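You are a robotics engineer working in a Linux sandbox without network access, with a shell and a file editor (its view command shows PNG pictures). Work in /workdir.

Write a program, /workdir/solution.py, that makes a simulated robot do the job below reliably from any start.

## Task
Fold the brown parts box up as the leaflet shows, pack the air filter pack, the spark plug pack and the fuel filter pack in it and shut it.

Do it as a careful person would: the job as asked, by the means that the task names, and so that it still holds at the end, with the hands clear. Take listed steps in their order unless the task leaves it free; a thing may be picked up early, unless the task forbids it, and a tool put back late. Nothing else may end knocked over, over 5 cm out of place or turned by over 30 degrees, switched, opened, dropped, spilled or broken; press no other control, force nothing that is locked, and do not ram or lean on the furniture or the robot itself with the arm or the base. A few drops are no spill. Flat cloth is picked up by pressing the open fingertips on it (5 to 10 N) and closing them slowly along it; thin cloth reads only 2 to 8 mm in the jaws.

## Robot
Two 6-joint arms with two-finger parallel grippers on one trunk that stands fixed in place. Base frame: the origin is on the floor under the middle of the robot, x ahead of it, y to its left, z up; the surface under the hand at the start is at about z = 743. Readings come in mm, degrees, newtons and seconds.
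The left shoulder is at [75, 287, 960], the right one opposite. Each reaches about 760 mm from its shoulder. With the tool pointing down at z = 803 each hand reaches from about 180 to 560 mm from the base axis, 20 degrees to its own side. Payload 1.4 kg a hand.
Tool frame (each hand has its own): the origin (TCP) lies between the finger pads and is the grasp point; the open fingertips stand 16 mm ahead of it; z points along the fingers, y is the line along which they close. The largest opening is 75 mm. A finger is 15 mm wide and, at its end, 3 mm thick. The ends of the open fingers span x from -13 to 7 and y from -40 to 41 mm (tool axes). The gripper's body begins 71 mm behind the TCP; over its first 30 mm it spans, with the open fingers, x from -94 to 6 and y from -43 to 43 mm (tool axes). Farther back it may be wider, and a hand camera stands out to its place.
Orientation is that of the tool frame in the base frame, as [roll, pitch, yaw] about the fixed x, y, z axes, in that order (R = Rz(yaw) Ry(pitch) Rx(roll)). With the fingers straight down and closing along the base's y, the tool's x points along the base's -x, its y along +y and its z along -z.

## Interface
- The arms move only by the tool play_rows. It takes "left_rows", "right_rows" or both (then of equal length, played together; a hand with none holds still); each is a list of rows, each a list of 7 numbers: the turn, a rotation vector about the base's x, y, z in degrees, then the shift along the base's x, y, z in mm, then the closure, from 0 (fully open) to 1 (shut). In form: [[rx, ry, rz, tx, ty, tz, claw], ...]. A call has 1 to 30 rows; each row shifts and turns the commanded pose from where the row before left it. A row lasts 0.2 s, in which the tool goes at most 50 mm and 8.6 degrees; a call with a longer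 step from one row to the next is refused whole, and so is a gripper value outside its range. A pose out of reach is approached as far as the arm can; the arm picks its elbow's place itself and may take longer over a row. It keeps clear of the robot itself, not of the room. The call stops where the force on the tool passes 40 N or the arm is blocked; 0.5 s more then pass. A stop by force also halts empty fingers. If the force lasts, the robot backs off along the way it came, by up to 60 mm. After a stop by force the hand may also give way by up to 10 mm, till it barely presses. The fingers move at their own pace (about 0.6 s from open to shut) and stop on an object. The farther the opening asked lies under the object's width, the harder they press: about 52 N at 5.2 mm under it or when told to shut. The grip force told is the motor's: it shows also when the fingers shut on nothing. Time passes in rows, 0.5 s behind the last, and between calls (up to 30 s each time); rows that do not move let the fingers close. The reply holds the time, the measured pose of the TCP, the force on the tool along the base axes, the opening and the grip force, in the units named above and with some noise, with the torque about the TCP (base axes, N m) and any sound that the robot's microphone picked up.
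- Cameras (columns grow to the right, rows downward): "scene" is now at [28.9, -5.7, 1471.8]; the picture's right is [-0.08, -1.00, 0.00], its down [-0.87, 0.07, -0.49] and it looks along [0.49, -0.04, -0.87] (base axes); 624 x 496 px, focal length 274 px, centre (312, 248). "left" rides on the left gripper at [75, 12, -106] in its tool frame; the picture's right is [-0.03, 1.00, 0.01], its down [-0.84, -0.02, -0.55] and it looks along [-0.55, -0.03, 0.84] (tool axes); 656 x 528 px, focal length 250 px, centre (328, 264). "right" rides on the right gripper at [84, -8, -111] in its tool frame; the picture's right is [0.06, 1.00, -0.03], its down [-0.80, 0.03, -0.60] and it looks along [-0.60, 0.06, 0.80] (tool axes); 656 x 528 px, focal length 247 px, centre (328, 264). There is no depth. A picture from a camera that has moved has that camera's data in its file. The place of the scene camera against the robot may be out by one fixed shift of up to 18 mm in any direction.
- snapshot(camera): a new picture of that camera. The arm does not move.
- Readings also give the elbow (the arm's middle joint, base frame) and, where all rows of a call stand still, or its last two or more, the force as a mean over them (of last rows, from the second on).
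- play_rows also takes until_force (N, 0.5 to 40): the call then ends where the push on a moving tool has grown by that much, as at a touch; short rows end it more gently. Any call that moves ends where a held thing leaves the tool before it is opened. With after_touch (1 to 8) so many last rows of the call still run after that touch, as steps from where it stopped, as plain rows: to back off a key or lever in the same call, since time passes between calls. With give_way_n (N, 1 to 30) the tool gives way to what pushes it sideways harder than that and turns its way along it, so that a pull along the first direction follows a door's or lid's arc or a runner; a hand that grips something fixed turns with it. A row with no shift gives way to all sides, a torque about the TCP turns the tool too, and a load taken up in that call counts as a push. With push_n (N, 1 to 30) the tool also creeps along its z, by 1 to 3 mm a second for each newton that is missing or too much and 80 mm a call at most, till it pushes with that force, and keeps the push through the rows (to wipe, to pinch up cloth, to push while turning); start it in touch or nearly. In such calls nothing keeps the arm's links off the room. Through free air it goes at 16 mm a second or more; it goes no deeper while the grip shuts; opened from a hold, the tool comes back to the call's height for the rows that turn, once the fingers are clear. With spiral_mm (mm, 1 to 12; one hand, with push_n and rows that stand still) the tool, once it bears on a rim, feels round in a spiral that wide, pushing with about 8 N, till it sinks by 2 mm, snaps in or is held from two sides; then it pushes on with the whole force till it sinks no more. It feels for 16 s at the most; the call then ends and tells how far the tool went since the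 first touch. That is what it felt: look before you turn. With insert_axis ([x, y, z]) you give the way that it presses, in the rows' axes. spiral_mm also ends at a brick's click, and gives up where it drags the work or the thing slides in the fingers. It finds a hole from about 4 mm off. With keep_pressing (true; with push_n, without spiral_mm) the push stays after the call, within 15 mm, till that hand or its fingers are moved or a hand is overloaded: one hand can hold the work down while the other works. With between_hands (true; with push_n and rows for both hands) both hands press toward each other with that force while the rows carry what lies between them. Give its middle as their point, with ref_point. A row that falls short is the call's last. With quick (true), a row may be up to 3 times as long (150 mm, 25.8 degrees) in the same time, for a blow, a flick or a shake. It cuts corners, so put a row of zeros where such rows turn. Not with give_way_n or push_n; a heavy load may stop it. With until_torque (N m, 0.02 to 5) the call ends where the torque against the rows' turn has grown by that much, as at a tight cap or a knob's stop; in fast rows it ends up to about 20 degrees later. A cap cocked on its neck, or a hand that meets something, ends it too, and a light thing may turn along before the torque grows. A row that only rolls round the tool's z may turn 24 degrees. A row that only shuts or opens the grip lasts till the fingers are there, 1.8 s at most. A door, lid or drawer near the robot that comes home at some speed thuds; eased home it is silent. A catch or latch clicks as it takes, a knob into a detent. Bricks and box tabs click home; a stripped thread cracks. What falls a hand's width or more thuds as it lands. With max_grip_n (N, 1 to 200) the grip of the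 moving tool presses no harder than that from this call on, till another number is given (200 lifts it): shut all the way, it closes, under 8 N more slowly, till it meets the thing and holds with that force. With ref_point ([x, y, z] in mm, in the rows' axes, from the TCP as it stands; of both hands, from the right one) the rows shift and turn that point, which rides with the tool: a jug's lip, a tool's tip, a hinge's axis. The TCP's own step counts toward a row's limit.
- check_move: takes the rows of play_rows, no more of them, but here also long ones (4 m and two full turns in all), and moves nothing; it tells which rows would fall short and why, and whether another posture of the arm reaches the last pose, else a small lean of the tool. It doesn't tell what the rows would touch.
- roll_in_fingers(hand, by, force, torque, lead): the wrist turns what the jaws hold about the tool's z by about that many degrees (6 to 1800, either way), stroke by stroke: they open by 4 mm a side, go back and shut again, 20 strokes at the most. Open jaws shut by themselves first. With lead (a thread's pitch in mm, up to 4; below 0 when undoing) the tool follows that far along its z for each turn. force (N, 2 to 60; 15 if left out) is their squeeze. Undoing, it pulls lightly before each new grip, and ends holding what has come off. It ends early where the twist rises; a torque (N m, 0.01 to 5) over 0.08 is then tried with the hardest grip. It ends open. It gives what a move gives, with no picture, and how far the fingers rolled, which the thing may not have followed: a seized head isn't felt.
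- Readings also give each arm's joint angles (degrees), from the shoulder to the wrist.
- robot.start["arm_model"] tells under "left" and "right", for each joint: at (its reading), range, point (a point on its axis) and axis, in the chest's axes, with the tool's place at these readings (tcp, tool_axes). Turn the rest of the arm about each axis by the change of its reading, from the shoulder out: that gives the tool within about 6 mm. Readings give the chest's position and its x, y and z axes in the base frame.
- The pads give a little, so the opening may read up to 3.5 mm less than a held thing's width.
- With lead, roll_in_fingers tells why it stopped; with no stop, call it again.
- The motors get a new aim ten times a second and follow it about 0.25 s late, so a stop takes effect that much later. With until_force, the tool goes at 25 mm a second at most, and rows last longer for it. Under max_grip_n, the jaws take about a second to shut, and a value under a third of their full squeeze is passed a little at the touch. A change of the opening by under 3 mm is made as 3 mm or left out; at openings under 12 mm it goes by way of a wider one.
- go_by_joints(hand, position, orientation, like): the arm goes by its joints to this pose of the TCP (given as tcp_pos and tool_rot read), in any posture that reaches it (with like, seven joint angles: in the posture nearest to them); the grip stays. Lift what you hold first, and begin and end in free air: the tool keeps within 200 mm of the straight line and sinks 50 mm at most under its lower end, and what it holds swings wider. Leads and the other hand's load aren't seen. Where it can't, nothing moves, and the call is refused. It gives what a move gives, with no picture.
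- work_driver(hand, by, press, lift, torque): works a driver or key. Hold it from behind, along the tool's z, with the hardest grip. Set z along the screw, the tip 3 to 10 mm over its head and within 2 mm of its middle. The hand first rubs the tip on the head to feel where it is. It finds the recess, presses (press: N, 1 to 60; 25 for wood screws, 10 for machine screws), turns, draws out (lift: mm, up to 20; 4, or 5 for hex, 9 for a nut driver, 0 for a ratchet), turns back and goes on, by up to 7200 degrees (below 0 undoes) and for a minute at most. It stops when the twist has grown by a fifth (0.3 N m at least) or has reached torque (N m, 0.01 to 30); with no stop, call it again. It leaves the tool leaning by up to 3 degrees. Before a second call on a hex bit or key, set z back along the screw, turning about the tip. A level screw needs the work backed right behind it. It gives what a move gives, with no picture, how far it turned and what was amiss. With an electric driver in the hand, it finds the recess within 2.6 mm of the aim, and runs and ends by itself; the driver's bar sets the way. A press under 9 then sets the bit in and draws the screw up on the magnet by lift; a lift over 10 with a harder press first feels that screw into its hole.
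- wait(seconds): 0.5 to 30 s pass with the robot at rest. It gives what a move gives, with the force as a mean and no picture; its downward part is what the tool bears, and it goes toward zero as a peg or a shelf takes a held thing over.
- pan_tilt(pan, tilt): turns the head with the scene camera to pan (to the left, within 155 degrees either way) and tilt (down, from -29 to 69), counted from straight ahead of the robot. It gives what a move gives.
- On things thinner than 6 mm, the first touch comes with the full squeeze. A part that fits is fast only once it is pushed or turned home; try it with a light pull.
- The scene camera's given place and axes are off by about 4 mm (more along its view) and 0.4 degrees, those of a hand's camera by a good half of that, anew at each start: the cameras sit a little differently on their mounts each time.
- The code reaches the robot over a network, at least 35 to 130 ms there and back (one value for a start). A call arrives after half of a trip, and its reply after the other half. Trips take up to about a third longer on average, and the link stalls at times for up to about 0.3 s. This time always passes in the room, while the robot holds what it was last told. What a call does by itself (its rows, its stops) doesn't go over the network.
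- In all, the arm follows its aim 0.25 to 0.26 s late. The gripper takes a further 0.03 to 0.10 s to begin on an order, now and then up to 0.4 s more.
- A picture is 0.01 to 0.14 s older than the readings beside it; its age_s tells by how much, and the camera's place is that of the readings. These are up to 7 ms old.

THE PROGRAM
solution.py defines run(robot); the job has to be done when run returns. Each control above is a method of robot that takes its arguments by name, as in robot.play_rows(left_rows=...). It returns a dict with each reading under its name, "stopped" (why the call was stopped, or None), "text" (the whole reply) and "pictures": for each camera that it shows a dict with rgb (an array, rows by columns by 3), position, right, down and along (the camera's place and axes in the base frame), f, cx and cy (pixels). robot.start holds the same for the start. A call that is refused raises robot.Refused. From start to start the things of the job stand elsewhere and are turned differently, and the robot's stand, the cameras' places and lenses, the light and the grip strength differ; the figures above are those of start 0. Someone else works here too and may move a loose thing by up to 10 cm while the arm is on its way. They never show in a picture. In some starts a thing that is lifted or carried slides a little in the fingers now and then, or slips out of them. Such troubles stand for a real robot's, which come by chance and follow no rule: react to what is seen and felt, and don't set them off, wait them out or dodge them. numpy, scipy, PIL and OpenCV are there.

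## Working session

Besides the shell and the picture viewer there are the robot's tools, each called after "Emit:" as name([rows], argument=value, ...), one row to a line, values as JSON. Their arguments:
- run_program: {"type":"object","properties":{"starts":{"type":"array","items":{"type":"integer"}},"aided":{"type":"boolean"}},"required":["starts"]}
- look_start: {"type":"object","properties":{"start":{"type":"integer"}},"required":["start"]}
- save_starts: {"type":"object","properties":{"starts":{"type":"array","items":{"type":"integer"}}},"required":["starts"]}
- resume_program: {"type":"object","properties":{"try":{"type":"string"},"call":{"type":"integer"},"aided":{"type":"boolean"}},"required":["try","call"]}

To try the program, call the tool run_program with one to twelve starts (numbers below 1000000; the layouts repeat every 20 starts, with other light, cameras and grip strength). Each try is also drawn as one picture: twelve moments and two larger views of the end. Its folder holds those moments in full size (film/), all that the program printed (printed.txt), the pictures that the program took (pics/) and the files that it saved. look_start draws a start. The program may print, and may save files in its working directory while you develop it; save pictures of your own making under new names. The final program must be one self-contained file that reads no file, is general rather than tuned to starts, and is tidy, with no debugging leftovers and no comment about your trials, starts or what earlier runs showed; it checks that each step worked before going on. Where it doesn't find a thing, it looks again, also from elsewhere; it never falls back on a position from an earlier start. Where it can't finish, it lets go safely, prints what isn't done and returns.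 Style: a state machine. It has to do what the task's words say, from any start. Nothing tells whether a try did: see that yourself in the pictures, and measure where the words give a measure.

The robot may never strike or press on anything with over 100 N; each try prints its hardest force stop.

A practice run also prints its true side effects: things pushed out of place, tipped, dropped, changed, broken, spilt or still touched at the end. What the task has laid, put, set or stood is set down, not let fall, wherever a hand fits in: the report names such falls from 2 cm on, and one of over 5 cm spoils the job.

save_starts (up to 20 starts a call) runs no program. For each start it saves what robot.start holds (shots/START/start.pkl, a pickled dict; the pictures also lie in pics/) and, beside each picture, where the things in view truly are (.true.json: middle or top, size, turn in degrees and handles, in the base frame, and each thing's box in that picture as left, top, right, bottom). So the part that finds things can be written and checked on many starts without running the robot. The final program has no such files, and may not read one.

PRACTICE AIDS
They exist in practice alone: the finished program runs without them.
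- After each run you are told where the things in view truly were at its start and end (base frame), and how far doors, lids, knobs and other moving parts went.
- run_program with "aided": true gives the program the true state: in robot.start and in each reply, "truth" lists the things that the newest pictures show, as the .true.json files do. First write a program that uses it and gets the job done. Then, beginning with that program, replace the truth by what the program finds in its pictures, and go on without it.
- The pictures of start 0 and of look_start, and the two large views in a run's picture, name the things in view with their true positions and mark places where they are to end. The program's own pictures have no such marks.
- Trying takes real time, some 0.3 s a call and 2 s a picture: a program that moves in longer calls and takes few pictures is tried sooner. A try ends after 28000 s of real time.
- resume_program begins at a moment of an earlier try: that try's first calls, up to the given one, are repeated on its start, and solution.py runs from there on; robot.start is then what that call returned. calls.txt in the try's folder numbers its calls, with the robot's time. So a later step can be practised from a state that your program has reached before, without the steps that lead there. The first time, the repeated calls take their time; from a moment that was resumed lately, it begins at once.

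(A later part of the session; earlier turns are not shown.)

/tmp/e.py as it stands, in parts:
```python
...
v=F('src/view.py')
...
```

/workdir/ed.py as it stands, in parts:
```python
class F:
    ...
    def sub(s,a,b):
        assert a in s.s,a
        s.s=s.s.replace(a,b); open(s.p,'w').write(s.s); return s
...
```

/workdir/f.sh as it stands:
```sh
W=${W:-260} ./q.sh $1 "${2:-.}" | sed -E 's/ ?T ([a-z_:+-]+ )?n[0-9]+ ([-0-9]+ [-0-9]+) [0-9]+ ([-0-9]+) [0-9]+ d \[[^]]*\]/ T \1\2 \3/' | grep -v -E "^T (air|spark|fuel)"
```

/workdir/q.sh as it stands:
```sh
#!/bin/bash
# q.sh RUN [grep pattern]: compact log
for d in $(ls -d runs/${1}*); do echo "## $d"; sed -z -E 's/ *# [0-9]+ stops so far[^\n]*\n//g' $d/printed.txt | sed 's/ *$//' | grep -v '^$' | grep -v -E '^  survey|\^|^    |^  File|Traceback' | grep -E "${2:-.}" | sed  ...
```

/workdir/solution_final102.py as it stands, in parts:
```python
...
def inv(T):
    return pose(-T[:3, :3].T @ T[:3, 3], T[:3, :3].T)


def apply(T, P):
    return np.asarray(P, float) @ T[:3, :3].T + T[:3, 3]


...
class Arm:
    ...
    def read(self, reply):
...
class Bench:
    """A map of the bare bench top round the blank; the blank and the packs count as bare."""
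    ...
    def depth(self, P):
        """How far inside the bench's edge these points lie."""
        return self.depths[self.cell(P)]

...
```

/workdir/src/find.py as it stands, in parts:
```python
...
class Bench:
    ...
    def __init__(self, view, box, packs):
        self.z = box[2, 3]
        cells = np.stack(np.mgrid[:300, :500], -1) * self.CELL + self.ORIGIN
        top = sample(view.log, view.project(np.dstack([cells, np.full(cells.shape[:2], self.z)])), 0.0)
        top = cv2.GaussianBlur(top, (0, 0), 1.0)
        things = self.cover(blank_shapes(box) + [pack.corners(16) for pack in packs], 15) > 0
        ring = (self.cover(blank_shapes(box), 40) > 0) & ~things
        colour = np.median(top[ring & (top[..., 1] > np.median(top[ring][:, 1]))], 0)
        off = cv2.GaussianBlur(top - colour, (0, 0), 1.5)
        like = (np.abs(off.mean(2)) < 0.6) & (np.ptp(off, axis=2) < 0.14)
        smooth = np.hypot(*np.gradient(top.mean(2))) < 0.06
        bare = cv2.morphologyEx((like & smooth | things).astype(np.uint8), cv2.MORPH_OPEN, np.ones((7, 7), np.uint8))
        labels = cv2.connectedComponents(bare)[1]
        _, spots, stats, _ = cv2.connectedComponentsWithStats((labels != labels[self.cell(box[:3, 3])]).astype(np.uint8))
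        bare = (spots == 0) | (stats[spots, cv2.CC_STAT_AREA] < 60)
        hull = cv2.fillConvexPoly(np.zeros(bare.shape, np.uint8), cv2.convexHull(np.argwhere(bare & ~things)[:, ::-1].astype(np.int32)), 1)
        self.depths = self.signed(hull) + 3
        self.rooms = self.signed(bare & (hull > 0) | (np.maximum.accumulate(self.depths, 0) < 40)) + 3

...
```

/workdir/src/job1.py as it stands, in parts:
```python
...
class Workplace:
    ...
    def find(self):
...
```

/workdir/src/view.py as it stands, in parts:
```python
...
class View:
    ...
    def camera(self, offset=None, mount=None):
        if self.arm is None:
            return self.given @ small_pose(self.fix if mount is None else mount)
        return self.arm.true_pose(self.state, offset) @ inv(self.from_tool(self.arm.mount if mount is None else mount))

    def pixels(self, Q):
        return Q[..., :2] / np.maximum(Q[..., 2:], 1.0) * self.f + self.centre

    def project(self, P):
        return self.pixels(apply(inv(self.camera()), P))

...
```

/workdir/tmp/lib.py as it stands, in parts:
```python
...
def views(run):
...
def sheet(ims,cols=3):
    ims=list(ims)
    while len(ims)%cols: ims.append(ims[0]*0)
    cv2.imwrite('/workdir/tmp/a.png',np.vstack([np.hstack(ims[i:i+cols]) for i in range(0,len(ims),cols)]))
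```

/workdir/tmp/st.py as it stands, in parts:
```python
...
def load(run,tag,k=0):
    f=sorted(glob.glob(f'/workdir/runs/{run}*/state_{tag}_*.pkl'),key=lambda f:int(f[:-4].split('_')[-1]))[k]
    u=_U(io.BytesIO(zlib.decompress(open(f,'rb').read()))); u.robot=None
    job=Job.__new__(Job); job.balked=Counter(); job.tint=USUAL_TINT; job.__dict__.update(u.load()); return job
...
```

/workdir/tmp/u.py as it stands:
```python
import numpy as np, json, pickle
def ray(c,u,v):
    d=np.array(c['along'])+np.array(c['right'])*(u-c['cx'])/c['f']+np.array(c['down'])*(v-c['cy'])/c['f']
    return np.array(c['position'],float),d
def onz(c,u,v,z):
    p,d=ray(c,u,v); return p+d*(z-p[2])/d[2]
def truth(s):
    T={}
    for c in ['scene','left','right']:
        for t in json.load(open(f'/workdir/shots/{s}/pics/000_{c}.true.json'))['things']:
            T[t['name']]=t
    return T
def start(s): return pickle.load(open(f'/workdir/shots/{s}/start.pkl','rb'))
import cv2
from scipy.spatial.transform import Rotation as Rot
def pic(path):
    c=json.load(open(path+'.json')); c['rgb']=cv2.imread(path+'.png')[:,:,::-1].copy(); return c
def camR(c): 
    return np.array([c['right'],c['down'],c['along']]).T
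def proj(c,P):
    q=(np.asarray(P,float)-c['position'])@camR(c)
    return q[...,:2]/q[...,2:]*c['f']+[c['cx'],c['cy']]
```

```bash
cd /workdir && cat src/dev.py tmp/st.py tmp/lib.py tmp/r4.py; ls runs/107_start102 | head -50
```

```text
import pickle, base64, zlib, io, traceback, sys, copy
np.set_printoptions(suppress=True, linewidth=200, precision=1)
SHORT = {'left side': 'side-', 'right side': 'side+', 'left front ear': 'fear-', 'right front ear': 'fear+', 'left back ear': 'bear-', 'right back ear': 'bear+', 'front wall': 'front', 'wall top': 'rim', 'inner wall': 'inner', 'back wall': 'back', 'lid': 'lid', 'lid flap': 'flap', 'left lid wing': 'wing-', 'right lid wing': 'wing+'}
class Proxy:
    def __init__(s, robot, n=0):
        s._r = robot; s.n = n; s.start = robot.start; s.Refused = robot.Refused; s.truth = {}; s.t = 0
        s._note(robot.start)
    def _note(s, r):
        for t in r.get('truth', []) or []:
            s.truth[t['name'].replace('brown parts box ', '')] = t
        s.t = r.get('t', s.t)
        known = ('t:', 'every row', 'stops so far', 'chest', 'head', 'taken') + tuple(h + k for h in ('left_', 'right_') for k in ('tcp_pos', 'tool_rot', 'contact_force', 'wrist_torque', 'grip_', 'joint a', 'elbow', 'mean force')) + ('left joints allow', 'right joints allow')
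        for line in r.get('text', '').splitlines():
            if not line.startswith(known): print('   #', s.n, line[:200])
    def __getattr__(s, k):
        f = getattr(s._r, k)
        def g(**kw):
            r = f(**kw); s.n += 1; s._note(r); return r
        return g
class _P(pickle.Pickler):
    def persistent_id(s, o):
        if isinstance(o, Proxy): return 'robot'
        if isinstance(o, type) and o.__name__ in globals() and globals()[o.__name__] is o and o.__module__ == Proxy.__module__: return 'c:' + o.__name__
class _U(pickle.Unpickler):
    def persistent_load(s, i): return s.robot if i == 'robot' else globals()[i[2:]]
def save_state(job, tag):
    f = io.BytesIO(); _P(f).dump(job.__dict__)
    open('state_%s_%d.pkl' % (tag, job.rig.robot.n), 'wb').write(zlib.compress(f.getvalue()))
    open('views.pkl', 'wb').write(pickle.dumps(VIEWS))
def load_state(robot):
    u = _U(io.BytesIO(zlib.decompress(base64.b64decode(RESUME[1])))); u.robot = Proxy(robot, RESUME[0])
    job = Job(u.robot) if 'arm_model' in robot.start else Job.__new__(Job); job.__dict__.update(u.load())
    return job
LAST = {}; VIEWS = []; STOP = None
def true_angles(job):
    swap = {'+': '-', '-': '+'} if job.flip[1, 1] < 0 else {}
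    return {SHORT[k][:-1] + swap.get(SHORT[k][-1], SHORT[k][-1]): t['now'] for k, t in job.rig.robot.truth.items() if k in SHORT}
def note(*a, end='\n'):
    print(' ' if end else '', *a, end=end)
def _truth(job, *cams, tag=''):
    r = job.rig.robot
    if not r.truth: return
    for c in cams or ('scene',): job.look(c); VIEWS[-1]['tag'] = tag
    b = r.truth.get('brown parts box', {})
    print('T', tag, 'n%d' % r.n, *['%.0f' % v for v in (*b['centre'], b['yaw'], b['tilt'])] if b else '', 'd', (job.box[:3, 3] - b['centre']).round() if b else '',
          ' '.join('%s=%.0f' % (k, v) for k, v in true_angles(job).items() if abs(v - LAST.get(k, 0)) > 1.9 and LAST.update({k: v}) is None))
    for k in PACKS:
        t = r.truth.get(k)
        if t and np.abs(np.array(t['centre']) - LAST.get(k, 0)).max() > 2: LAST[k] = t['centre']; print('T  ', k[:5], t['centre'], t['yaw'], t['tilt'], t['size'])
note.truth = _truth
_look = Workplace.look
def _logged_look(job, camera):
    v = _look(job, camera); r = job.rig.robot
    VIEWS.append(dict(n=r.n, cam=camera, C=v.camera(), tint=v.tint, f=v.f, centre=v.centre, gripper=cv2.imencode('.png', v.gripper)[1], box=job.box.copy(), angles=dict(job.angles), true=true_angles(job), tag='',
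                      truth=copy.deepcopy({k: r.truth[k] for k in ('brown parts box', *PACKS) if k in r.truth}), hands={h: (a.true_pose(), a.width, a.q_read.copy()) for h, a in job.arm.items()}))
    return v
Workplace.look = _logged_look
def _after(name):
    f = getattr(Job, name)
    def g(job, *a, **k):
        out = f(job, *a, **k)
        hand = next((x for x in a if isinstance(x, str) and x in HANDS), None)
        _truth(job, 'scene', tag=name + (':' + a[0] if a and isinstance(a[0], str) else ''))
        return out
    setattr(Job, name, g)
for _n in ('fold_side', 'fold_ear', 'crease_rim', 'latch_front', 'press_down', 'fold_lid_panel', 'judge_lid', 'lay_lid', 'bend_lid', 'swing_lid', 'inspect'): _after(_n)
def run(robot):
    job, state = (load_state(robot), RESUME[2]) if RESUME else (Job(Proxy(robot)), 'survey')
    failures, failed = Counter(), False
    if not hasattr(job, 'balked'): job.balked = Counter()
    if not hasattr(job, 'slots'): job.slots = {}
    try:
        while state not in (None, 'done', STOP) and failures[state] < MAXF and job.visits[state] < 12:
            try:
                if failed: state, failed = job.take_stock(state), False
                print('== ', state, 'call', job.rig.robot.n, 't', job.rig.robot.t); job.visits[state] += 1
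                state = getattr(job, state)()
                _truth(job, tag='end'); save_state(job, state)
            except (Trouble, robot.Refused) as e:
                print('!! Trouble', state, job.rig.robot.n, e, *[f.name for f in traceback.extract_tb(e.__traceback__)][2:]); failures[state] += 1; failed = True
                job.stand_clear(); _truth(job, tag='clear'); save_state(job, 'trouble')
    except Exception: traceback.print_exc(file=sys.stdout); save_state(job, 'error')
    print('FINAL', state, ' '.join('%s=%.0f' % kv for kv in true_angles(job).items()))
    print(' ' * 3000)
# load a saved job state offline: from st import *; job=load('055_start6','clear')
import sys,glob,zlib,io,pickle; sys.path.insert(0,'/workdir/tmp')
from u import *
__name0=__name__
for _n in ('kin','model','arm','view','find','work','fold','pack','main','dev'): exec(compile(open(f'/workdir/src/{_n}.py').read(),_n,'exec'))
def load(run,tag,k=0):
    f=sorted(glob.glob(f'/workdir/runs/{run}*/state_{tag}_*.pkl'),key=lambda f:int(f[:-4].split('_')[-1]))[k]
    u=_U(io.BytesIO(zlib.decompress(open(f,'rb').read()))); u.robot=None
    job=Job.__new__(Job); job.balked=Counter(); job.tint=USUAL_TINT; job.__dict__.update(u.load()); return job
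def benchmap(v,be):
    cells=np.stack(np.mgrid[:300,:500],-1)*3+be.ORIGIN
    m=sample(v.rgb[...,::-1].astype(np.float32),v.project(np.dstack([cells,np.full((300,500),be.z)])),0.0); m=np.clip(m*200/np.percentile(m,95),0,255).astype(np.uint8)
    m[np.abs(be.rooms)<2.5]=(255,0,255); m[np.abs(be.depths)<2]=(255,255,0); return m[::-1,::-1]
import sys; sys.path.insert(0,'/workdir/tmp')
from u import *
for _n in ('kin','model','arm','view','find'): exec(compile(open(f'/workdir/src/{_n}.py').read(),_n,'exec'))
np.set_printoptions(suppress=True,linewidth=200,precision=2)
import glob
def note(*a,**k): pass
def views(run):
    d=glob.glob(f'/workdir/runs/{run}*')[0]; V=pickle.load(open(d+'/views.pkl','rb')); fs=sorted(glob.glob(d+'/pics/*.png'),key=lambda f:int(f.split('/')[-1].split('_')[0])); fs=fs[-len(V):]
    st=start(7); arms={h:Arm(h,st) for h in HANDS}
    tint=None
    for r,f in zip(V,fs):
        assert r['cam'] in f
        v=View.__new__(View); v.rgb=cv2.imread(f)[...,::-1].copy(); v.log=np.log(v.rgb.astype(np.float32)+6); v.f=r['f']; v.centre=r['centre']; v.arm=arms.get(r['cam']); v.name=r['cam']
        v.camera=lambda *a,C=r['C']:C; v.gripper=cv2.imdecode(r['gripper'],0); v.slope=v.bench=None; v.r=r
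        for h,(T,w,q) in r['hands'].items():
            if h!=v.name: a=arms[h]; a.width=w; a.q_read=q; a.as_read=T; v.hide(a)
        if tint is None and r['n']>=7 and v.arm is None: tint=bench_tint(v,inv(v.camera())@r['box']@stacked_poses(r['angles']))
        v.tint=r.get('tint',USUAL_TINT if tint is None else tint)
        yield v
def align(v,box,angles):
    x=np.zeros(6); S=stacked_poses(angles); T=inv(v.camera())@box
    f=lambda x:T@small_pose(x)@S
    for reach in (10,5,3) if v.arm else (4,3,3):
        m,n=match_edges(v,f(x),reach); x,e=gauss_newton(lambda x:misses(v,f(x),m),x,0,np.array([3,3,1.5,.3,.3,1]),max(.6,reach/5))
    return box@small_pose(x),x,(abs(e)<1.2).sum()/max(n,40)
def overlay(v,box,angles,size=(400,320)):
    P=inv(v.camera())@box@stacked_poses(angles); Q=place(P,EDGE_OWNER,EDGE); uv=v.pixels(Q[in_sight(P,Q)]); m=v.rgb[...,::-1]
    if v.arm is None: c=v.project(apply(box,[0,60,0])).astype(int); o=c-[110,88]; k=size[0]/220; m=m[o[1]:o[1]+176,o[0]:o[0]+220]
    else: o=0; k=size[0]/656
    m=cv2.resize(m,size,interpolation=cv2.INTER_CUBIC); m=cv2.convertScaleAbs(m,alpha=min(2,235/np.percentile(m,97)))
    for p in (uv-o+.5)*k-.5:
        if 0<=p[0]<size[0]-1 and 0<=p[1]<size[1]-1: m[int(round(p[1])),int(round(p[0]))]=(255,255,0)
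    return m if v.arm is None else m[::-1,::-1]
def sheet(ims,cols=3):
    ims=list(ims)
    while len(ims)%cols: ims.append(ims[0]*0)
    cv2.imwrite('/workdir/tmp/a.png',np.vstack([np.hstack(ims[i:i+cols]) for i in range(0,len(ims),cols)]))
import sys; sys.path.insert(0,'/workdir/tmp')
from lib import *
run=sys.argv[1]; want=list(map(int,sys.argv[2:]))
V=list(views(run)); ims=[]
print([(v.r['n'],v.name[0]) for v in V])
for i,v in enumerate(V):
    if v.r['n'] in want:
        nx=V[i+1].r
        ims.append(overlay(v,nx['box'],nx['angles'],(660,528)))
sheet(ims,2)
calls.txt
film
film.png
pics
printed.txt
solution.py
state_back_446.pkl
state_clear_22.pkl
state_clear_44.pkl
state_clear_67.pkl
state_done_798.pkl
state_ears_237.pkl
state_ears_291.pkl
state_ears_364.pkl
state_front_365.pkl
state_lid_646.pkl
state_lock_436.pkl
state_pack_689.pkl
state_pack_714.pkl
state_pack_739.pkl
state_place_105.pkl
state_place_68.pkl
state_place_87.pkl
state_shut_766.pkl
state_sides_139.pkl
state_trouble_774.pkl
state_wings_507.pkl
state_wings_643.pkl
views.pkl
```

```bash
cd /workdir && W=220 ./f.sh 107_start102 | sed -n '/== lid/,$p' | cut -c1-220; echo; W=220 ./f.sh 107_start106 | sed -n '/== shut/,$p'
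```

```text
== lid call 646 t 910.5
 locate right 0.79 [0.1 -0.5] {'back': 7, 'lid': -4}
 wall 8.8
 flap 11.9
 flap 2.4
 T 378 -50 -4 lid=4 flap=50
 7/0/0 12/0/1 16/0/1 21/0/1 26/0/0 30/0/0 35/0/0 40/0/-0 44/0/-1 48/0/-1 53/0/-2 57/0/-2 62/0/-2 67/0/-3 72/0/-3 76/0/-2 81/0/1 86/0/1 91/0/0 96/0/-0
 T 378 -50 -4 back=90 lid=8 flap=56
 locate scene 0.84 [-2.3 -0.2] {'back': 27, 'lid': 4}
 T judge_lid 378 -49 -4 back=33 lid=-0
 T end 378 -49 -4
== pack call 689 t 972.5
 seek fuel [384.7 -428.3] [65.5 31.7 24.4] 2.2 8
 sight fuel [384.3 -432 ] [3.7 0.8] [63.2 31.5 24.2] 1.1
 pick right (0, 0, 0)
 width 29.7 31.503972897858763
 lack 2.6 29.7
 sight fuel [439.6 -48.9] [23.5 0.5] [64.1 31.7 24.3] 0.8
 locate scene 0.84 [-0.1 -0.1] {'back': 27, 'lid': 4}
 T judge_lid 378 -49 -4
 T end 378 -49 -4
== pack call 714 t 1007.9
 seek spark [399.5 -370.9] [85.3 25.9 23.9] 1.2 6
 sight spark [397.1 -372.7] [3 0.5] [82.6 25.7 23.8] 0.9
 pick right (180, 0, 0)
 width 25.2 25.678869227149576
 lack 1.1 25.2
 sight spark [397.1 -45.5] [23.1 0.9] [83.6 25.8 23.8] 0.7
 locate scene 0.85 [-0 -0.1] {'back': 27, 'lid': 4}
 T judge_lid 378 -49 -4
 T end 378 -49 -4
== pack call 739 t 1043.8
 seek air [340.1 448 ] [94.9 56.7 22 ] 1.3 8
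 sight air [347.9 453.2] [9.4 0.3] [92.1 55.3 21.8] 0.8
 pick left (0, 0, 0)
 width 52.8 55.32674040297658
 lack 3.4 52.8
 sight air [343.1 -48.9] [21.1 0.1] [94.2 56.6 21.9] 0.5
 locate scene 0.82 [0.3 0.1] {}
 T judge_lid 378 -49 -4
 T end 378 -49 -4
== shut call 766 t 1083.7
 locate right 0.34 [0 1.3] {}
 locate right 0.27 [-1.8 1.7] {}
!! Trouble shut 769 the box is not where it was raise_back clamp sight_box
 T clear 378 -49 -4
 locate scene 0.8 [-0.1 0.1] {}
 T judge_lid 378 -49 -4
== press call 777 t 1097.8
 locate left 0.61 [-2.6 -0.7] {'lid': 91}
 T inspect 378 -49 -4
 locate right 0.38 [0.6 -0.5] {}
 locate right 0.39 [4.7 -2.2] {}
 press [0.2 -61.9 45 ]
 T press_down:right 378 -49 -4
 locate left 0.75 [3.3 -4 ] {'lid': 91}
 T inspect 378 -49 -4
 T end 378 -49 -4
FINAL done inner=92 rim=87 bear+=89 front=90 wing+=91 fear+=90 back=33 lid=-0 side+=89 fear-=90 flap=56 side-=89 wing-=93 bear-=86

== shut call 939 t 1262.8
 locate right 0.34 [0.1 1 ] {}
 locate right 0.24 [0.7 4.4] {}
!! Trouble shut 942 the box is not where it was raise_back clamp sight_box
 T clear 404 -83 0
 locate scene 0.78 [0 -0.1] {}
 T judge_lid 404 -83 0
== press call 950 t 1276.3
 locate left 0.66 [-2 -5.5] {'lid': 92}
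 T inspect 404 -83 0
 locate right 0.32 [0.5 2.3] {}
 locate right 0.37 [1.1 5 ] {}
 press [-2.6 -60 43.4]
 T press_down:right 404 -83 0
 locate left 0.65 [0.6 -1.3] {'lid': 91}
 T inspect 404 -83 0
 T end 404 -83 0
FINAL done fear-=90 front=90 rim=87 inner=93 side-=89 wing+=88 bear+=88 lid=-0 back=31 fear+=90 side+=89 flap=61 wing-=93 bear-=88
```

```bash
cd /workdir && timeout 200 python3 tmp/r4.py 107_start102 765 776 769 782 | tail -1 | cut -c1-10 >/dev/null; timeout 200 python3 - <<'E'
import sys; sys.path.insert(0,'/workdir/tmp')
from lib import *
V=list(views('107_start102'))
print([(v.r['n'],v.name[0],v.r['tag']) for v in V][-30:])
E
```

```text
[(689, 's', 'end'), (691, 's', ''), (694, 'r', ''), (708, 'r', ''), (712, 's', ''), (713, 's', 'judge_lid'), (714, 's', 'end'), (716, 's', ''), (719, 'r', ''), (733, 'r', ''), (737, 's', ''), (738, 's', 'judge_lid'), (739, 's', 'end'), (741, 's', ''), (744, 'l', ''), (760, 'l', ''), (764, 's', ''), (765, 's', 'judge_lid'), (766, 's', 'end'), (769, 'r', ''), (774, 's', 'clear'), (776, 's', ''), (777, 's', 'judge_lid'), (781, 'l', ''), (783, 's', 'inspect'), (786, 'r', ''), (789, 's', 'press_down:right'), (795, 'l', ''), (797, 's', 'inspect'), (798, 's', 'end')]
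```

```bash
cd /workdir && timeout 200 python3 tmp/r4.py 107_start102 737 764 769 781 >/dev/null
```

```text
(no output)
```

View /workdir/tmp/a.png

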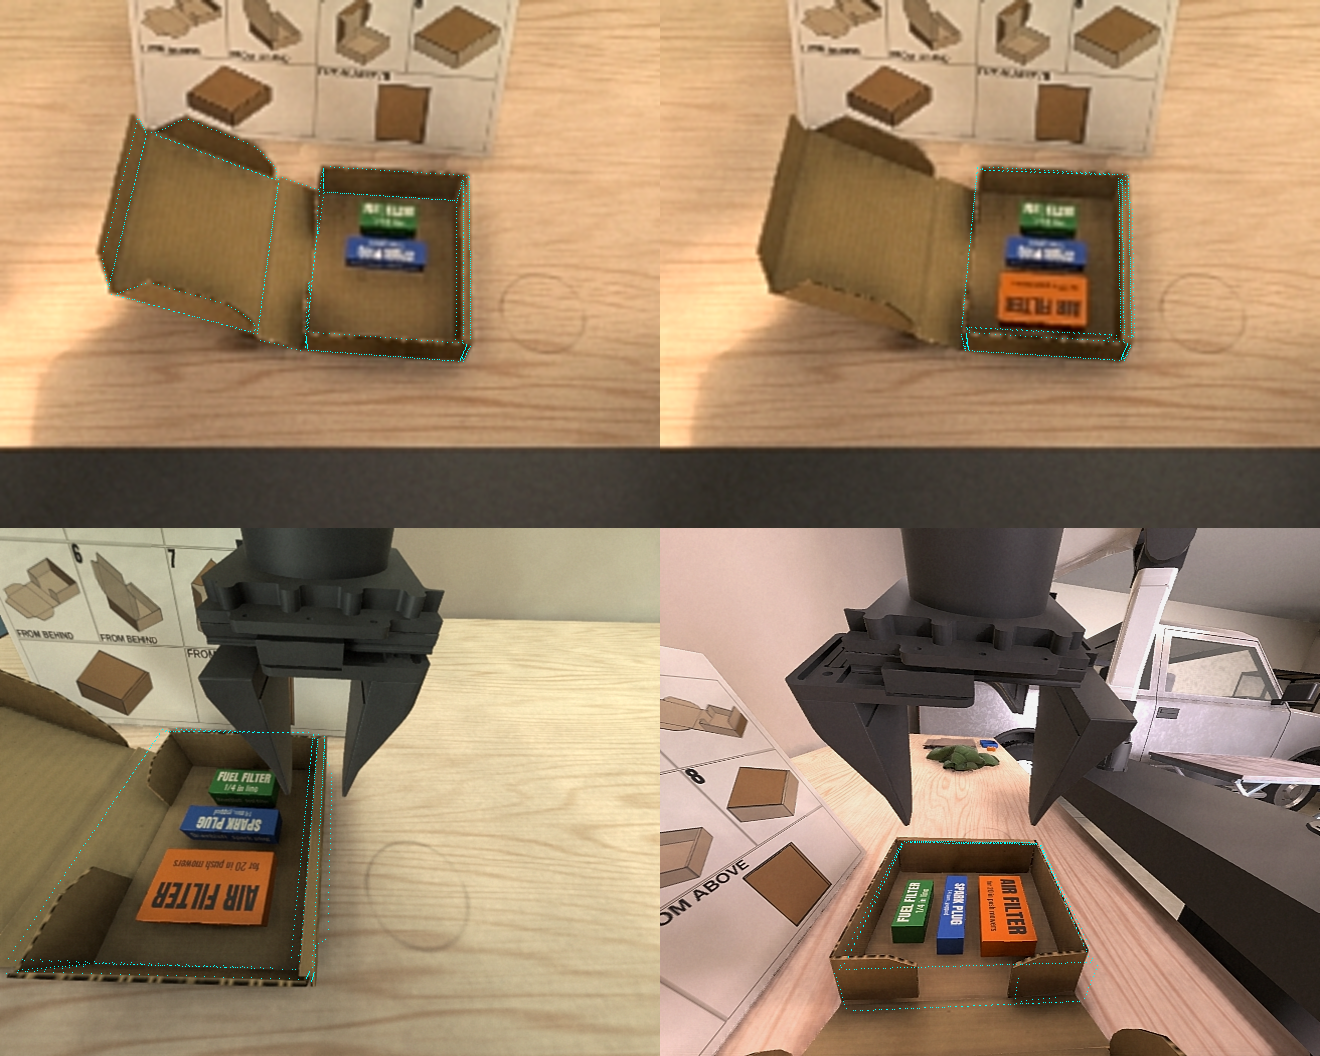

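```bash
cd /workdir && W=220 ./f.sh 107_start115 | sed -n '/== lid/,$p' | cut -c1-200; echo; W=200 ./f.sh 107_start203 | sed -n '/== lid/,$p' | cut -c1-200; echo;  W=200 ./f.sh 107_start119 | sed -n '/== lock/,$p' | cut -c1-200 | head -40
```

```text
== lid call 669 t 903.1
 locate left 0.93 [0.1 -2.1] {'back': 4, 'lid': 2}
 wall 8.7
 flap 7.6
 flap 2.5
 T 413 86 -178 lid=4 flap=50
 6/0/-1 9/0/-0 13/0/0 16/0/-0 20/0/-1 24/0/-1 27/0/-1 31/0/-2 34/0/-2 38/0/-3 42/0/-2 46/0/-3 50/0/-2 54/0/-3 58/0/-4 63/0/-2 67/0/-1 71/0/-0 76/0/-1 80/0/-2 85/0/-2 90/0/-3 95/0/-3
 T 413 86 -178 back=90 lid=8 flap=64
 locate scene 0.88 [-0.6 2.2] {'back': 25, 'lid': 8}
 T judge_lid 413 86 -178 rim=86 back=32 lid=1
 T end 413 86 -178
== pack call 715 t 965.4
 seek spark [395.5 389.3] [85.9 25.9 23.9] 1.2 4
 sight spark [393.8 391.9] [3.1 0.5] [85.3 25.9 24 ] 0.4
 pick left (180, 0, 0)
 width 26.3 25.911115011986908
 lack 1.5 26.3
 sight spark [466.8 88.5] [23.1 0.5] [86.2 26 24 ] 0.4
 locate scene 0.89 [0.1 0.1] {'back': 25, 'lid': 8}
 T judge_lid 413 86 -178
 T end 413 86 -178
== pack call 740 t 999.2
 seek air [396 -374.5] [95.6 56.7 22 ] 1.0 6
 sight air [399.9 -374.7] [3.9 0.8] [95.7 56.8 22 ] 0.4
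 pick right (0, 20, 0)
 width 57.4 56.80179331734431
 lack 5.2 57.4
 sight air [409.4 97.4] [24.2 20 ] [101.2 58 22.3] 1.0
 locate scene 0.7 [0.3 -0.5] {}
 T judge_lid 413 86 -178
 T end 413 86 -178
== pack call 767 t 1036.9
 seek fuel [382.4 -451 ] [66 31.9 24.4] 1.1 10
 sight fuel [385.1 -450.1] [2.8 2 ] [65.1 31.9 24.4] 0.5
 pick right (0, 10, 0)
 width 31.9 31.896200701591887
 lack 2.1 31.9
 sight fuel [352.5 88.5] [23.7 10 ] [66 31.9 24.5] 0.4
 locate scene 0.29 [26.1 12.5] {'back': 10, 'lid': -14}
!! Trouble pack 790 the box is not where it was g judge_lid
 T clear 336 428 168 back=12 lid=-1
 locate scene 0.22 [26.3 6 ] {}
!! Trouble pack 793 the box is not where it was g judge_lid
 T clear 336 428 168
 locate scene 0.29 [26.1 13.2] {'back': 9, 'lid': -13}
!! Trouble pack 796 the box is not where it was g judge_lid
 T clear 336 428 168
 locate scene 0.19 [25.8 12.5] {}
!! Trouble pack 799 the box is not where it was g judge_lid
 T clear 336 428 168
FINAL pack side-=89 fear-=90 front=90 rim=86 bear-=86 inner=93 back=12 wing-=93 fear+=90 side+=89 bear+=86 lid=-1 flap=64 wing+=92

== lid call 720 t 955.8
 locate right 0.75 [0.9 1.3] {'back': 7, 'lid': -1}
 wall 8.8
 flap 12.6
 flap 2.6
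 T 409 -68 -1 lid=3 flap=50
 7/0/0 13/0/0 17/0/1 22/0/0 26/0/-0 31/0/-0 36/0/0 41/0/-1 46/0/-2 51/0/-2 55/0/-2 60/0/-2 64/0/-2 69/0/-1 74/0/1 79/0/2 84/0/1 89/0/1 94/0/0
 T 408 -68 -1 back=88 lid=7 flap=54
 locate scene 0.84 [0.6 0.2] {'back': 25, 'lid': 5}
 T judge_lid 408 -68 -1 back=30 lid=-0 rim=87
 T end 408 -68 -1
== pack call 762 t 1014.0
 seek fuel [381.2 -453 ] [65.3 31.7 24.3] 2.4 5
 sight fuel [377.9 -454.1] [3.5 2.1] [62.7 31.3 24.2] 1.1
 pick right (180, 0, 0)
 width 30.1 31.30616509886887
 lack 2.9 30.1
 sight fuel [454.9 -78.9] [23.5 0.5] [63 31.5 24.2] 1.1
 locate scene 0.82 [0.2 -0.1] {'back': 22, 'lid': 8}
 T judge_lid 408 -68 -1
 T end 408 -68 -1
== pack call 787 t 1048.0
 seek air [395.9 -376.7] [95.4 56.7 22 ] 0.6 8
 sight air [393.3 -378.4] [3.1 0.3] [93.3 55.9 21.9] 0.6
 pick right (180, 0, 0)
 width 55.4 55.92187040601567
 lack 2.1 55.4
 sight air [396.5 -69.2] [21.2 0.4] [95.3 57.3 22 ] 0.3
 locate scene 0.86 [-0.1 0.1] {'back': 26, 'lid': 2}
 T judge_lid 408 -68 -1
 T end 408 -68 -1
== pack call 812 t 1081.8
 seek spark [215.7 458 ] [82.1 25.7 23.8] 3.6 4
 seek spark [213 457.6] [82 25.7 23.8] 3.6 4
 seek spark [96.3 710.7] [85.6 26 24 ] 2.3 20
!! Trouble pack 827 the spark is not where it was seen box_pack move_pack pick
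 T clear 408 -68 -1
 locate scene 0.8 [-0.2 -0.1] {'back': 27, 'lid': 0}
 T judge_lid 408 -68 -1
== pack call 834 t 1103.4
 seek spark [216.1 457.1] [82.2 25.8 23.8] 3.8 8
 seek spark [41.4 620.9] [83.6 25.9 23.9] 2.4 12
!! Trouble pack 843 the spark is not where it was seen box_pack move_pack pick
 T clear 408 -68 -1
 locate scene 0.8 [-0.1 0.1] {'back': 27, 'lid': 1}
 T judge_lid 408 -68 -1
== pack call 850 t 1120.4
 seek spark [216 457.4] [82.2 25.8 23.8] 3.8 6
 seek spark [212.9 457.1] [82 25.7 23.8] 3.3 4
 seek spark [24.2 683.9] [87.3 26 24.1] 2.1 17
!! Trouble pack 873 the spark is not where it was seen box_pack move_pack pick
 T clear 408 -68 -1
 locate scene 0.81 [0.4 -0.2] {'back': 23, 'lid': 7}
 T judge_lid 408 -68 -1
== pack call 880 t 1153.6
 seek spark [216.1 457.5] [82.3 25.7 23.8] 3.7 6
 seek spark [302.1 666.1] [83.5 25.9 23.8] 3.3 10
 seek spark [233.5 823.9] [85.7 26 24 ] 2.3 10
!! Trouble pack 909 the spark is not where it was seen box_pack move_pack pick
 T clear 408 -68 -1
FINAL pack back=30 bear-=87 lid=-0 wing-=93 bear+=87 side-=89 wing+=94 side+=89 flap=54 front=90 fear-=90 inner=92 rim=87 fear+=90

== lock call 455 t 617.8
 locate right 0.96 [-2.6 3.9] {}
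 locate right 0.97 [-0.2 0.3] {}
 confirm front 36.3 -19.0
 press [-4.5 -76.7 46.7]
 T press_down:right 397 -71 -5 inner=89 rim=90
 locate right 0.96 [0.1 0.1] {}
 confirm front 36.0 -20.3
 T end 397 -71 -5
== back call 465 t 629.6
 turn wing+ 0
 locate left 0.91 [1.5 -0.2] {}
 pry 0 60.1 45.5 locate left 0.86 [-2 -2.6] {'wing+': 15}
 saw 15 T 395 -72 -4 wing+=19
 turn wing- 0
 locate left 0.65 [0.6 0.4] {}
 # 482 heard: thud
 # 483 heard: thud
 pry 0 45.0 44.0 locate left 0.15 [-10.2 -7.4] {'wing-': 20}
 locate left 0.18 [-15.3 -12.1] {'wing+': 22, 'wing-': 2}
!! Trouble back 486 the box is not where it was ready_lid pry sight_panel sight_box
T clear n491 480 -61 -8 19 0 d [-94 -18 746]
 blank [371 357 737.7 -11.7] 0.4355018
 locate scene 0.2 [-14.2 16.2] {}
 blank [251 216 737.7 -13.7] 0.448049
 locate scene 0.19 [-18.1 4.5] {}
 blank [272 177 737.7 -15.7] 0.41822237
 locate scene 0.22 [0.9 -4.9] {}
 blank [281 207 737.7 -17.7] 0.43335378
 locate scene 0.27 [-1.2 2.1] {}
 blank [269 213 737.7 -15.7] 0.42858836
 locate scene 0.21 [-16.1 -0.8] {}
 blank [227 -222 737.7 -31.7] 0.35840786
 locate scene 0.18 [-5 -8.4] {}
 blank [635 -84 737.7 -1.7] 0.50681126
 locate scene 0.21 [-14.3 17 ] {}
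 blank [272 210 737.7 -19.7] 0.426953
 locate scene 0.18 [-19.3 3.7] {}
 blank [644 -42 737.7 -3.7] 0.5115992
 locate scene 0.15 [-15.4 -0.8] {}
```

```bash
cd /workdir && timeout 200 python3 - <<'E'
import sys; sys.path.insert(0,'/workdir/tmp')
from lib import *
V=list(views('107_start119'))
print([(v.r['n'],v.name[0],v.r['tag']) for v in V if 455<v.r['n']<495])
E
sed -n '470,490p' runs/107_start119/calls.txt | cut -c1-200; grep -E "goal|^== " runs/107_start119/printed.txt | head -12; timeout 200 python3 tmp/r4.py 107_start119 465 476 479 486 >/dev/null
```

```text
[(458, 'r', ''), (459, 'r', ''), (462, 's', 'press_down:right'), (464, 'r', ''), (465, 's', 'end'), (469, 'l', ''), (475, 'l', ''), (476, 'l', ''), (480, 'l', ''), (486, 'l', ''), (491, 's', 'clear'), (493, 's', '')]
470 639.1 s play_rows
471 640.9 s play_rows
472 642.8 s play_rows
473 645.1 s play_rows
474 647.7 s play_rows
475 647.8 s snapshot
476 648.0 s snapshot
477 649.4 s play_rows
478 651.5 s play_rows
479 652.9 s play_rows
480 653.0 s snapshot
481 654.6 s play_rows
482 656.4 s play_rows
483 658.6 s play_rows
484 660.4 s play_rows
485 662.9 s play_rows
486 663.0 s snapshot
487 664.9 s play_rows
488 666.6 s play_rows
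489 667.8 s play_rows
490 671.0 s play_rows
==  survey call 0 t 0.0
  goal [388. -75.] -1.999593868184039
==  clear call 23 t 30.7
==  clear call 42 t 61.7
==  clear call 64 t 94.4
==  clear call 86 t 124.8
==  place call 87 t 124.8
==  place call 107 t 157.8
==  place call 125 t 188.6
==  sides call 159 t 240.8
==  ears call 258 t 382.5
==  ears call 314 t 449.2
```

View /workdir/tmp/a.png

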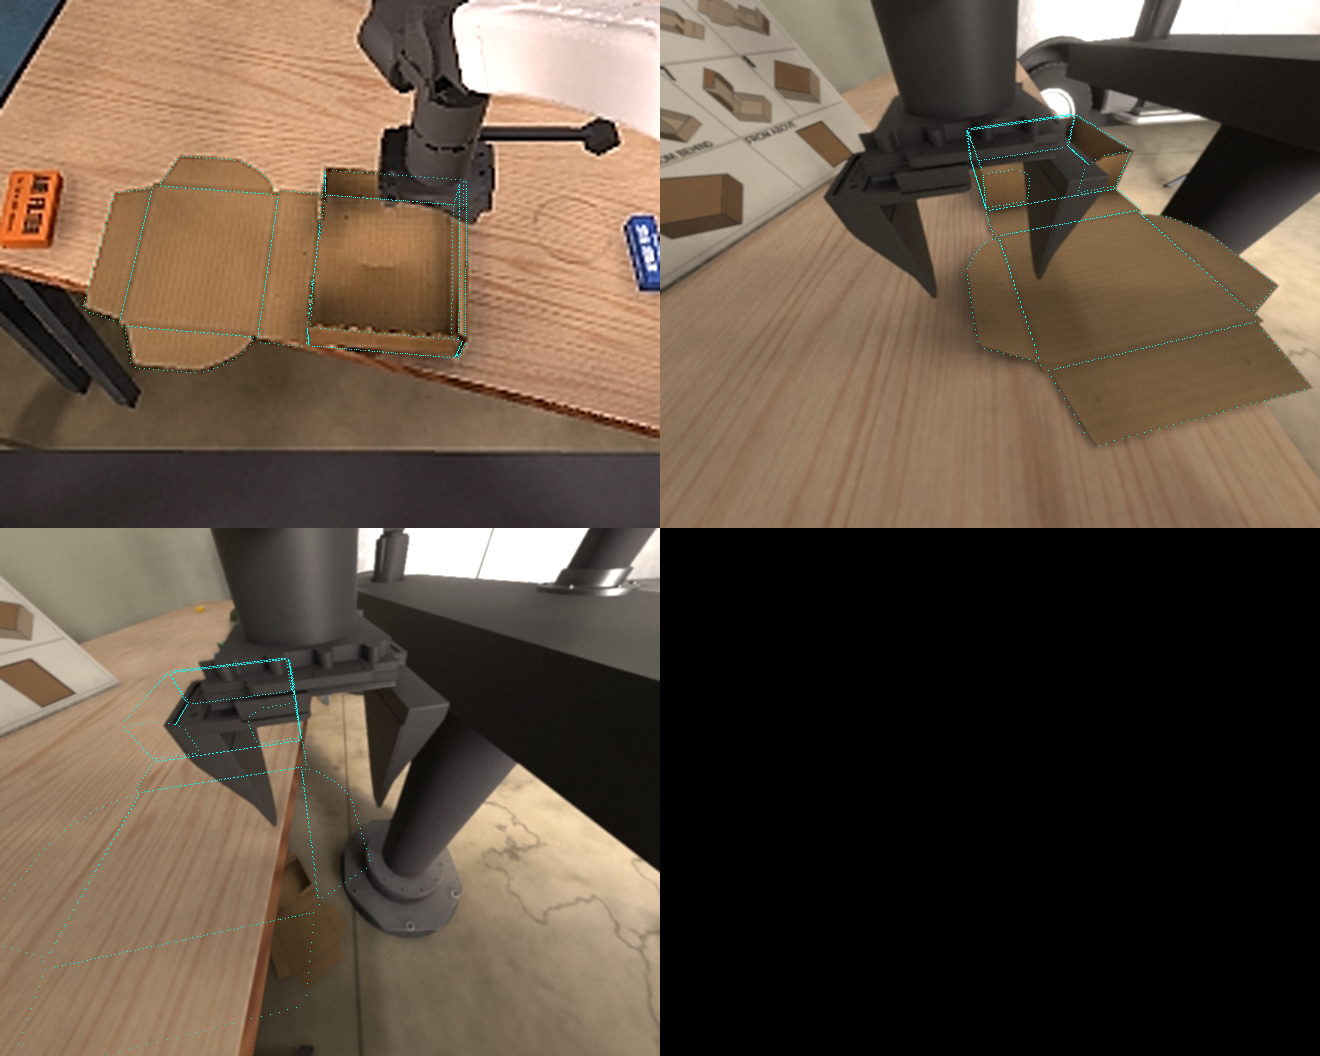

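```bash
cd /workdir && cat > tmp/b1.py <<'E'
import sys; sys.path.insert(0,'/workdir/tmp')
import lib
from st import *
run=sys.argv[1]
job=load(run,'back')
V=list(lib.views(run)); ims=[]
be=job.bench
cells=np.argwhere(np.abs(be.depths-1.5)<2.5)*3+be.ORIGIN
P=np.c_[cells,np.full(len(cells),job.box[2,3])]
print(be.z, job.box[2,3], job.scene_fix, be.depth(apply(job.box,[-74,235,0])))
for v in V:
    if v.r['n'] in map(int,sys.argv[2:]):
        m=v.rgb[...,::-1].copy(); k=2
        m=cv2.resize(m,None,fx=k,fy=k,interpolation=cv2.INTER_CUBIC)
        Q=apply(inv(v.camera()),P); ok=Q[:,2]>40
        for p in (v.pixels(Q[ok])+.5)*k: cv2.circle(m,tuple(p.astype(int)),1,(255,255,0),-1)
        cv2.circle(m,tuple(((v.project(apply(v.r['box'],[-74,235,0]))+.5)*k).astype(int)),3,(0,0,255),-1)
        c=((v.project(apply(v.r['box'],[-74,235,0]))+.5)*k).astype(int)
        c=np.clip(c,330,np.array(m.shape[1::-1])-330)
        ims.append(m[c[1]-330:c[1]+330,c[0]-330:c[0]+330])
lib.sheet(ims,2)
E
timeout 250 python3 tmp/b1.py 107_start119 22 465 480 486
```

```text
733.2019365478112 737.7166269607692 [ 7.2  3.3 -0.8 -0.3  0.3  1.1] 35.9535
```

View /workdir/tmp/a.png

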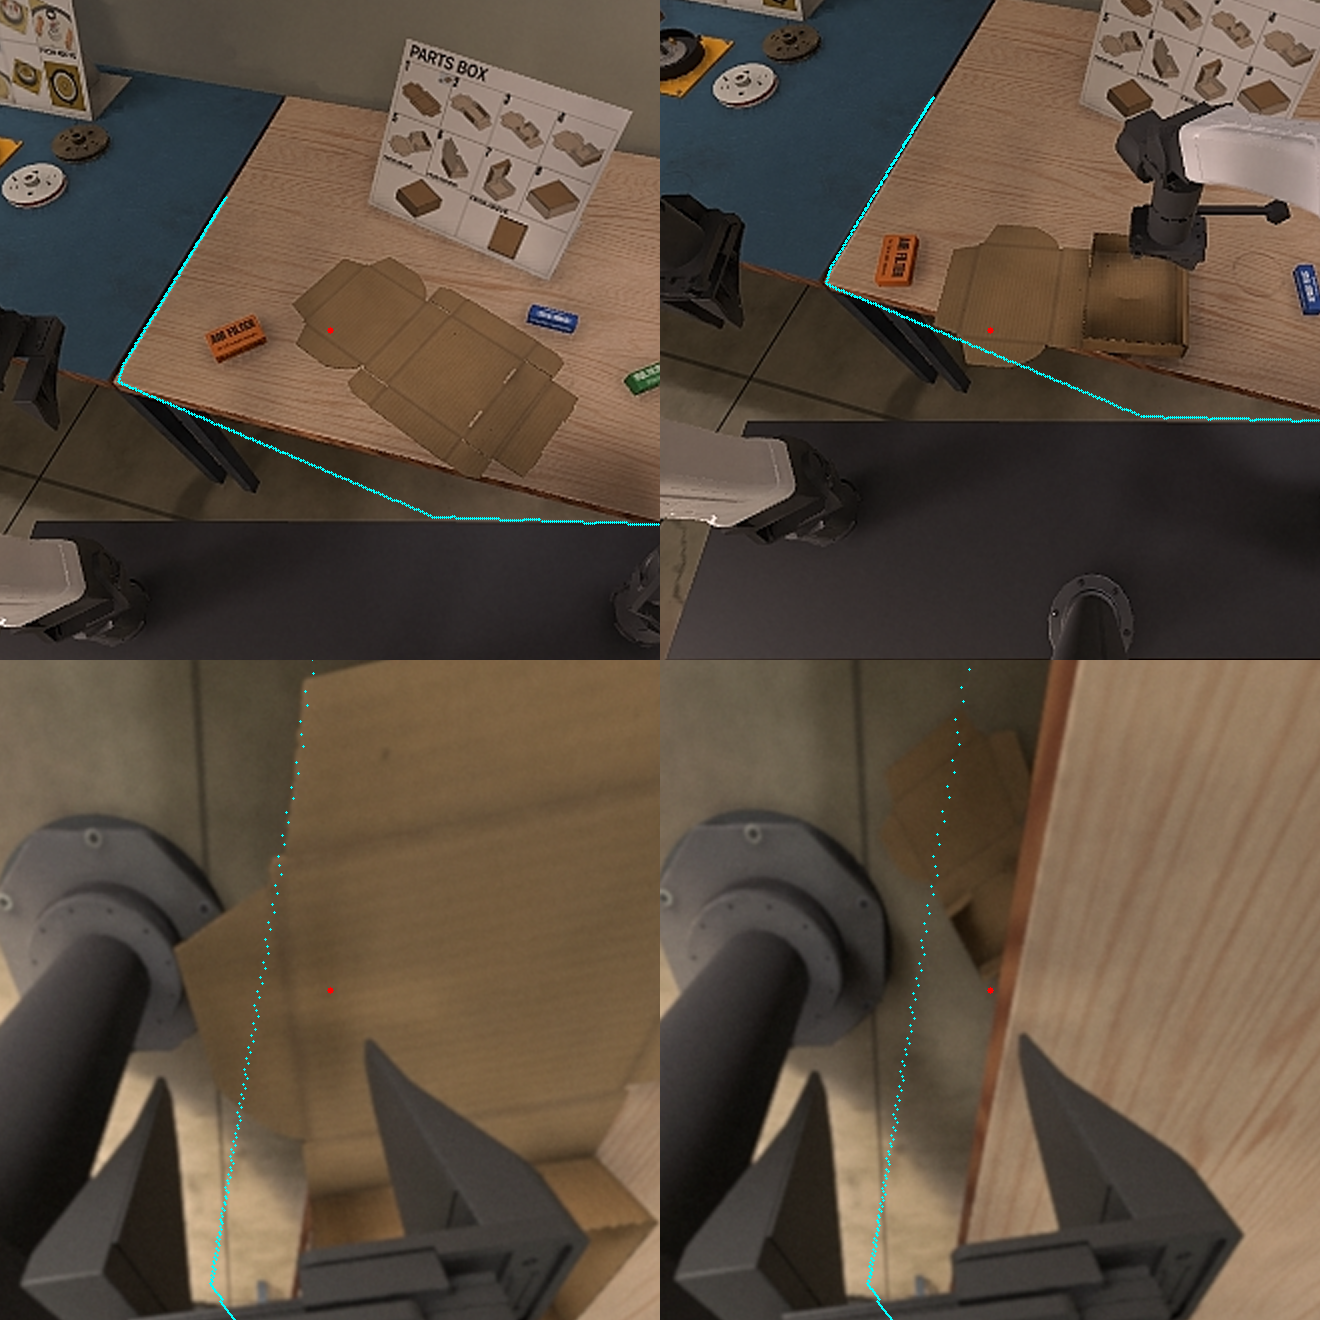

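```bash
cd /workdir && cp -r src src_bak107 && python3 - <<'E'
from ed import F
F('src/find.py').sub('''        hull = cv2.fillConvexPoly(np.zeros(bare.shape, np.uint8), cv2.convexHull(np.argwhere(bare & ~things)[:, ::-1].astype(np.int32)), 1)
''','''        # A patch that borders only on the blank's near side may be the floor, if the blank reaches the bench's edge.
        patches = cv2.connectedComponents(cv2.morphologyEx((bare & ~things).astype(np.uint8), cv2.MORPH_OPEN, np.ones((7, 7), np.uint8)))[1]
        far = ring & ((cells - box[:2, 3]) @ box[:2, 0] > 0) & (patches > 0)
        sure = np.argwhere(np.isin(patches, patches[far]))
        hull = cv2.fillConvexPoly(np.zeros(bare.shape, np.uint8), cv2.convexHull(sure[:, ::-1].astype(np.int32)), 1)
''')
E
cat ed.py; ls shots | wc -l; ls runs | wc -l; cat tmp/u.py | head -30; ls runs | grep -c . ; du -sh runs; ls tmp/*.py | wc -l; grep -l "Bench(" tmp/*.py
```

```text
class F:
    def __init__(s,p): s.p='/workdir/'+p; s.s=open(s.p).read()
    def sub(s,a,b):
        assert a in s.s,a
        s.s=s.s.replace(a,b); open(s.p,'w').write(s.s); return s
    def cut(s,a,b,new):
        i=s.s.index(a); j=s.s.index(b,i) if b else len(s.s); s.s=s.s[:i]+new+s.s[j:]; open(s.p,'w').write(s.s); return s
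40
219
import numpy as np, json, pickle
def ray(c,u,v):
    d=np.array(c['along'])+np.array(c['right'])*(u-c['cx'])/c['f']+np.array(c['down'])*(v-c['cy'])/c['f']
    return np.array(c['position'],float),d
def onz(c,u,v,z):
    p,d=ray(c,u,v); return p+d*(z-p[2])/d[2]
def truth(s):
    T={}
    for c in ['scene','left','right']:
        for t in json.load(open(f'/workdir/shots/{s}/pics/000_{c}.true.json'))['things']:
            T[t['name']]=t
    return T
def start(s): return pickle.load(open(f'/workdir/shots/{s}/start.pkl','rb'))
import cv2
from scipy.spatial.transform import Rotation as Rot
def pic(path):
    c=json.load(open(path+'.json')); c['rgb']=cv2.imread(path+'.png')[:,:,::-1].copy(); return c
def camR(c): 
    return np.array([c['right'],c['down'],c['along']]).T
def proj(c,P):
    q=(np.asarray(P,float)-c['position'])@camR(c)
    return q[...,:2]/q[...,2:]*c['f']+[c['cx'],c['cy']]
219
9.8G	runs
48
tmp/edges.py
tmp/pk2.py
```

```bash
cd /workdir && cat > tmp/b2.py <<'E'
import sys; sys.path.insert(0,'/workdir/tmp')
import lib, os
from st import *
runs={}
for d in sorted(os.listdir('runs')):
    if int(d[:3])>=55 and glob.glob(f'runs/{d}/state_clear_*') and 'survey' in open(f'runs/{d}/printed.txt').read()[:300]: runs[int(d.split('start')[1].split('_')[0])]=d
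out=[]
for s,d in sorted(runs.items(),key=lambda kv:(kv[0]%20,kv[0])):
    try:
        job=load(d,'clear'); last=None
        for v in lib.views(d):
            if v.r['tag']=='end': break
            if v.r['n']>=int(sorted(glob.glob(f'runs/{d}/state_clear_*'),key=lambda f:int(f[:-4].split('_')[-1]))[0][:-4].split('_')[-1])+1: break
            if v.name=='scene': last=v
        be=Bench(last,job.box,job.packs.values())
        P=np.array([[300,y,0] for y in (-450,-200,0,200,450)])
        diff=be.depth(P)-job.bench.depth(P) if hasattr(job.bench,'depths') else np.zeros(5)
        if np.abs(diff).max()>3: print(d,diff)
        out.append((s,last.rgb,last.camera(),last.f,last.centre,job.box,[(p.T,p.size) for p in job.packs.values()]))
    except Exception as e: print(d,'ERR',repr(e)[:80])
pickle.dump(out,open('tmp/benchset.pkl','wb')); print(len(out),[o[0] for o in out])
E
timeout 550 python3 tmp/b2.py
```

```text
076_start40 [-24.6 -56.9 -39.  -15.    0. ]
079_start60 [-18.6 -43.7 -36.  -13.2   0. ]
094_start100 [-18.6 -45.5 -42.  -16.2   0. ]
094_start103 [  0.    0.  -18.5 -50.4 -88.7]
056_start6 [  0.    0.  -15.6  -9.2  -2.5]
060_start26 [  0.    0.  -19.8 -13.8  -5.4]
079_start46 [  0.   0. -18. -12.  -3.]
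082_start66 [  0.    0.  -12.   -7.8  -3. ]
087_start86 [  0.   -0.6 -18.  -12.6  -4.2]
107_start106 [  0.    0.  -16.8 -24.5 -34.8]
097_start126 [  0.    0.  -15.  -10.2  -4.8]
107_start109 [-15.  -30.  -39.  -54.  -24.6]
076_start32 [ -0.6 -42.6 -81.  -81.  -24. ]
094_start52 [  0.  -42.5 -79.8 -87.  -22.1]
083_start72 [ -0.6 -40.8 -78.  -81.  -21.6]
087_start92 [ -1.2 -44.9 -81.  -84.  -20.4]
068_start33 [-118.2   -9.6   -6.     0.     0. ]
079_start53 [-113.4   -9.    -3.     0.     0. ]
083_start73 [-115.2  -12.    -6.     0.     0. ]
087_start93 [-114.6   -9.    -3.    -1.2    0. ]
107_start113 [-122.4  -15.    -9.    -3.     0. ]
107_start119 [ -9.  -61.9 -69.5 -41.3  -9. ]
93 [40, 60, 80, 100, 120, 41, 61, 81, 101, 2, 22, 42, 62, 82, 102, 43, 83, 103, 203, 4, 24, 44, 64, 84, 45, 65, 85, 6, 26, 46, 66, 86, 106, 126, 47, 67, 87, 8, 28, 48, 68, 88, 108, 9, 49, 69, 89, 109, 30, 50, 70, 90, 31, 51, 71, 91, 131, 32, 52, 72, 92, 33, 53, 73, 93, 113, 34, 54, 74, 94, 35, 55, 75, 95, 115, 36, 56, 76, 96, 17, 37, 57, 77, 97, 38, 58, 78, 98, 118, 39, 59, 79, 119]
```

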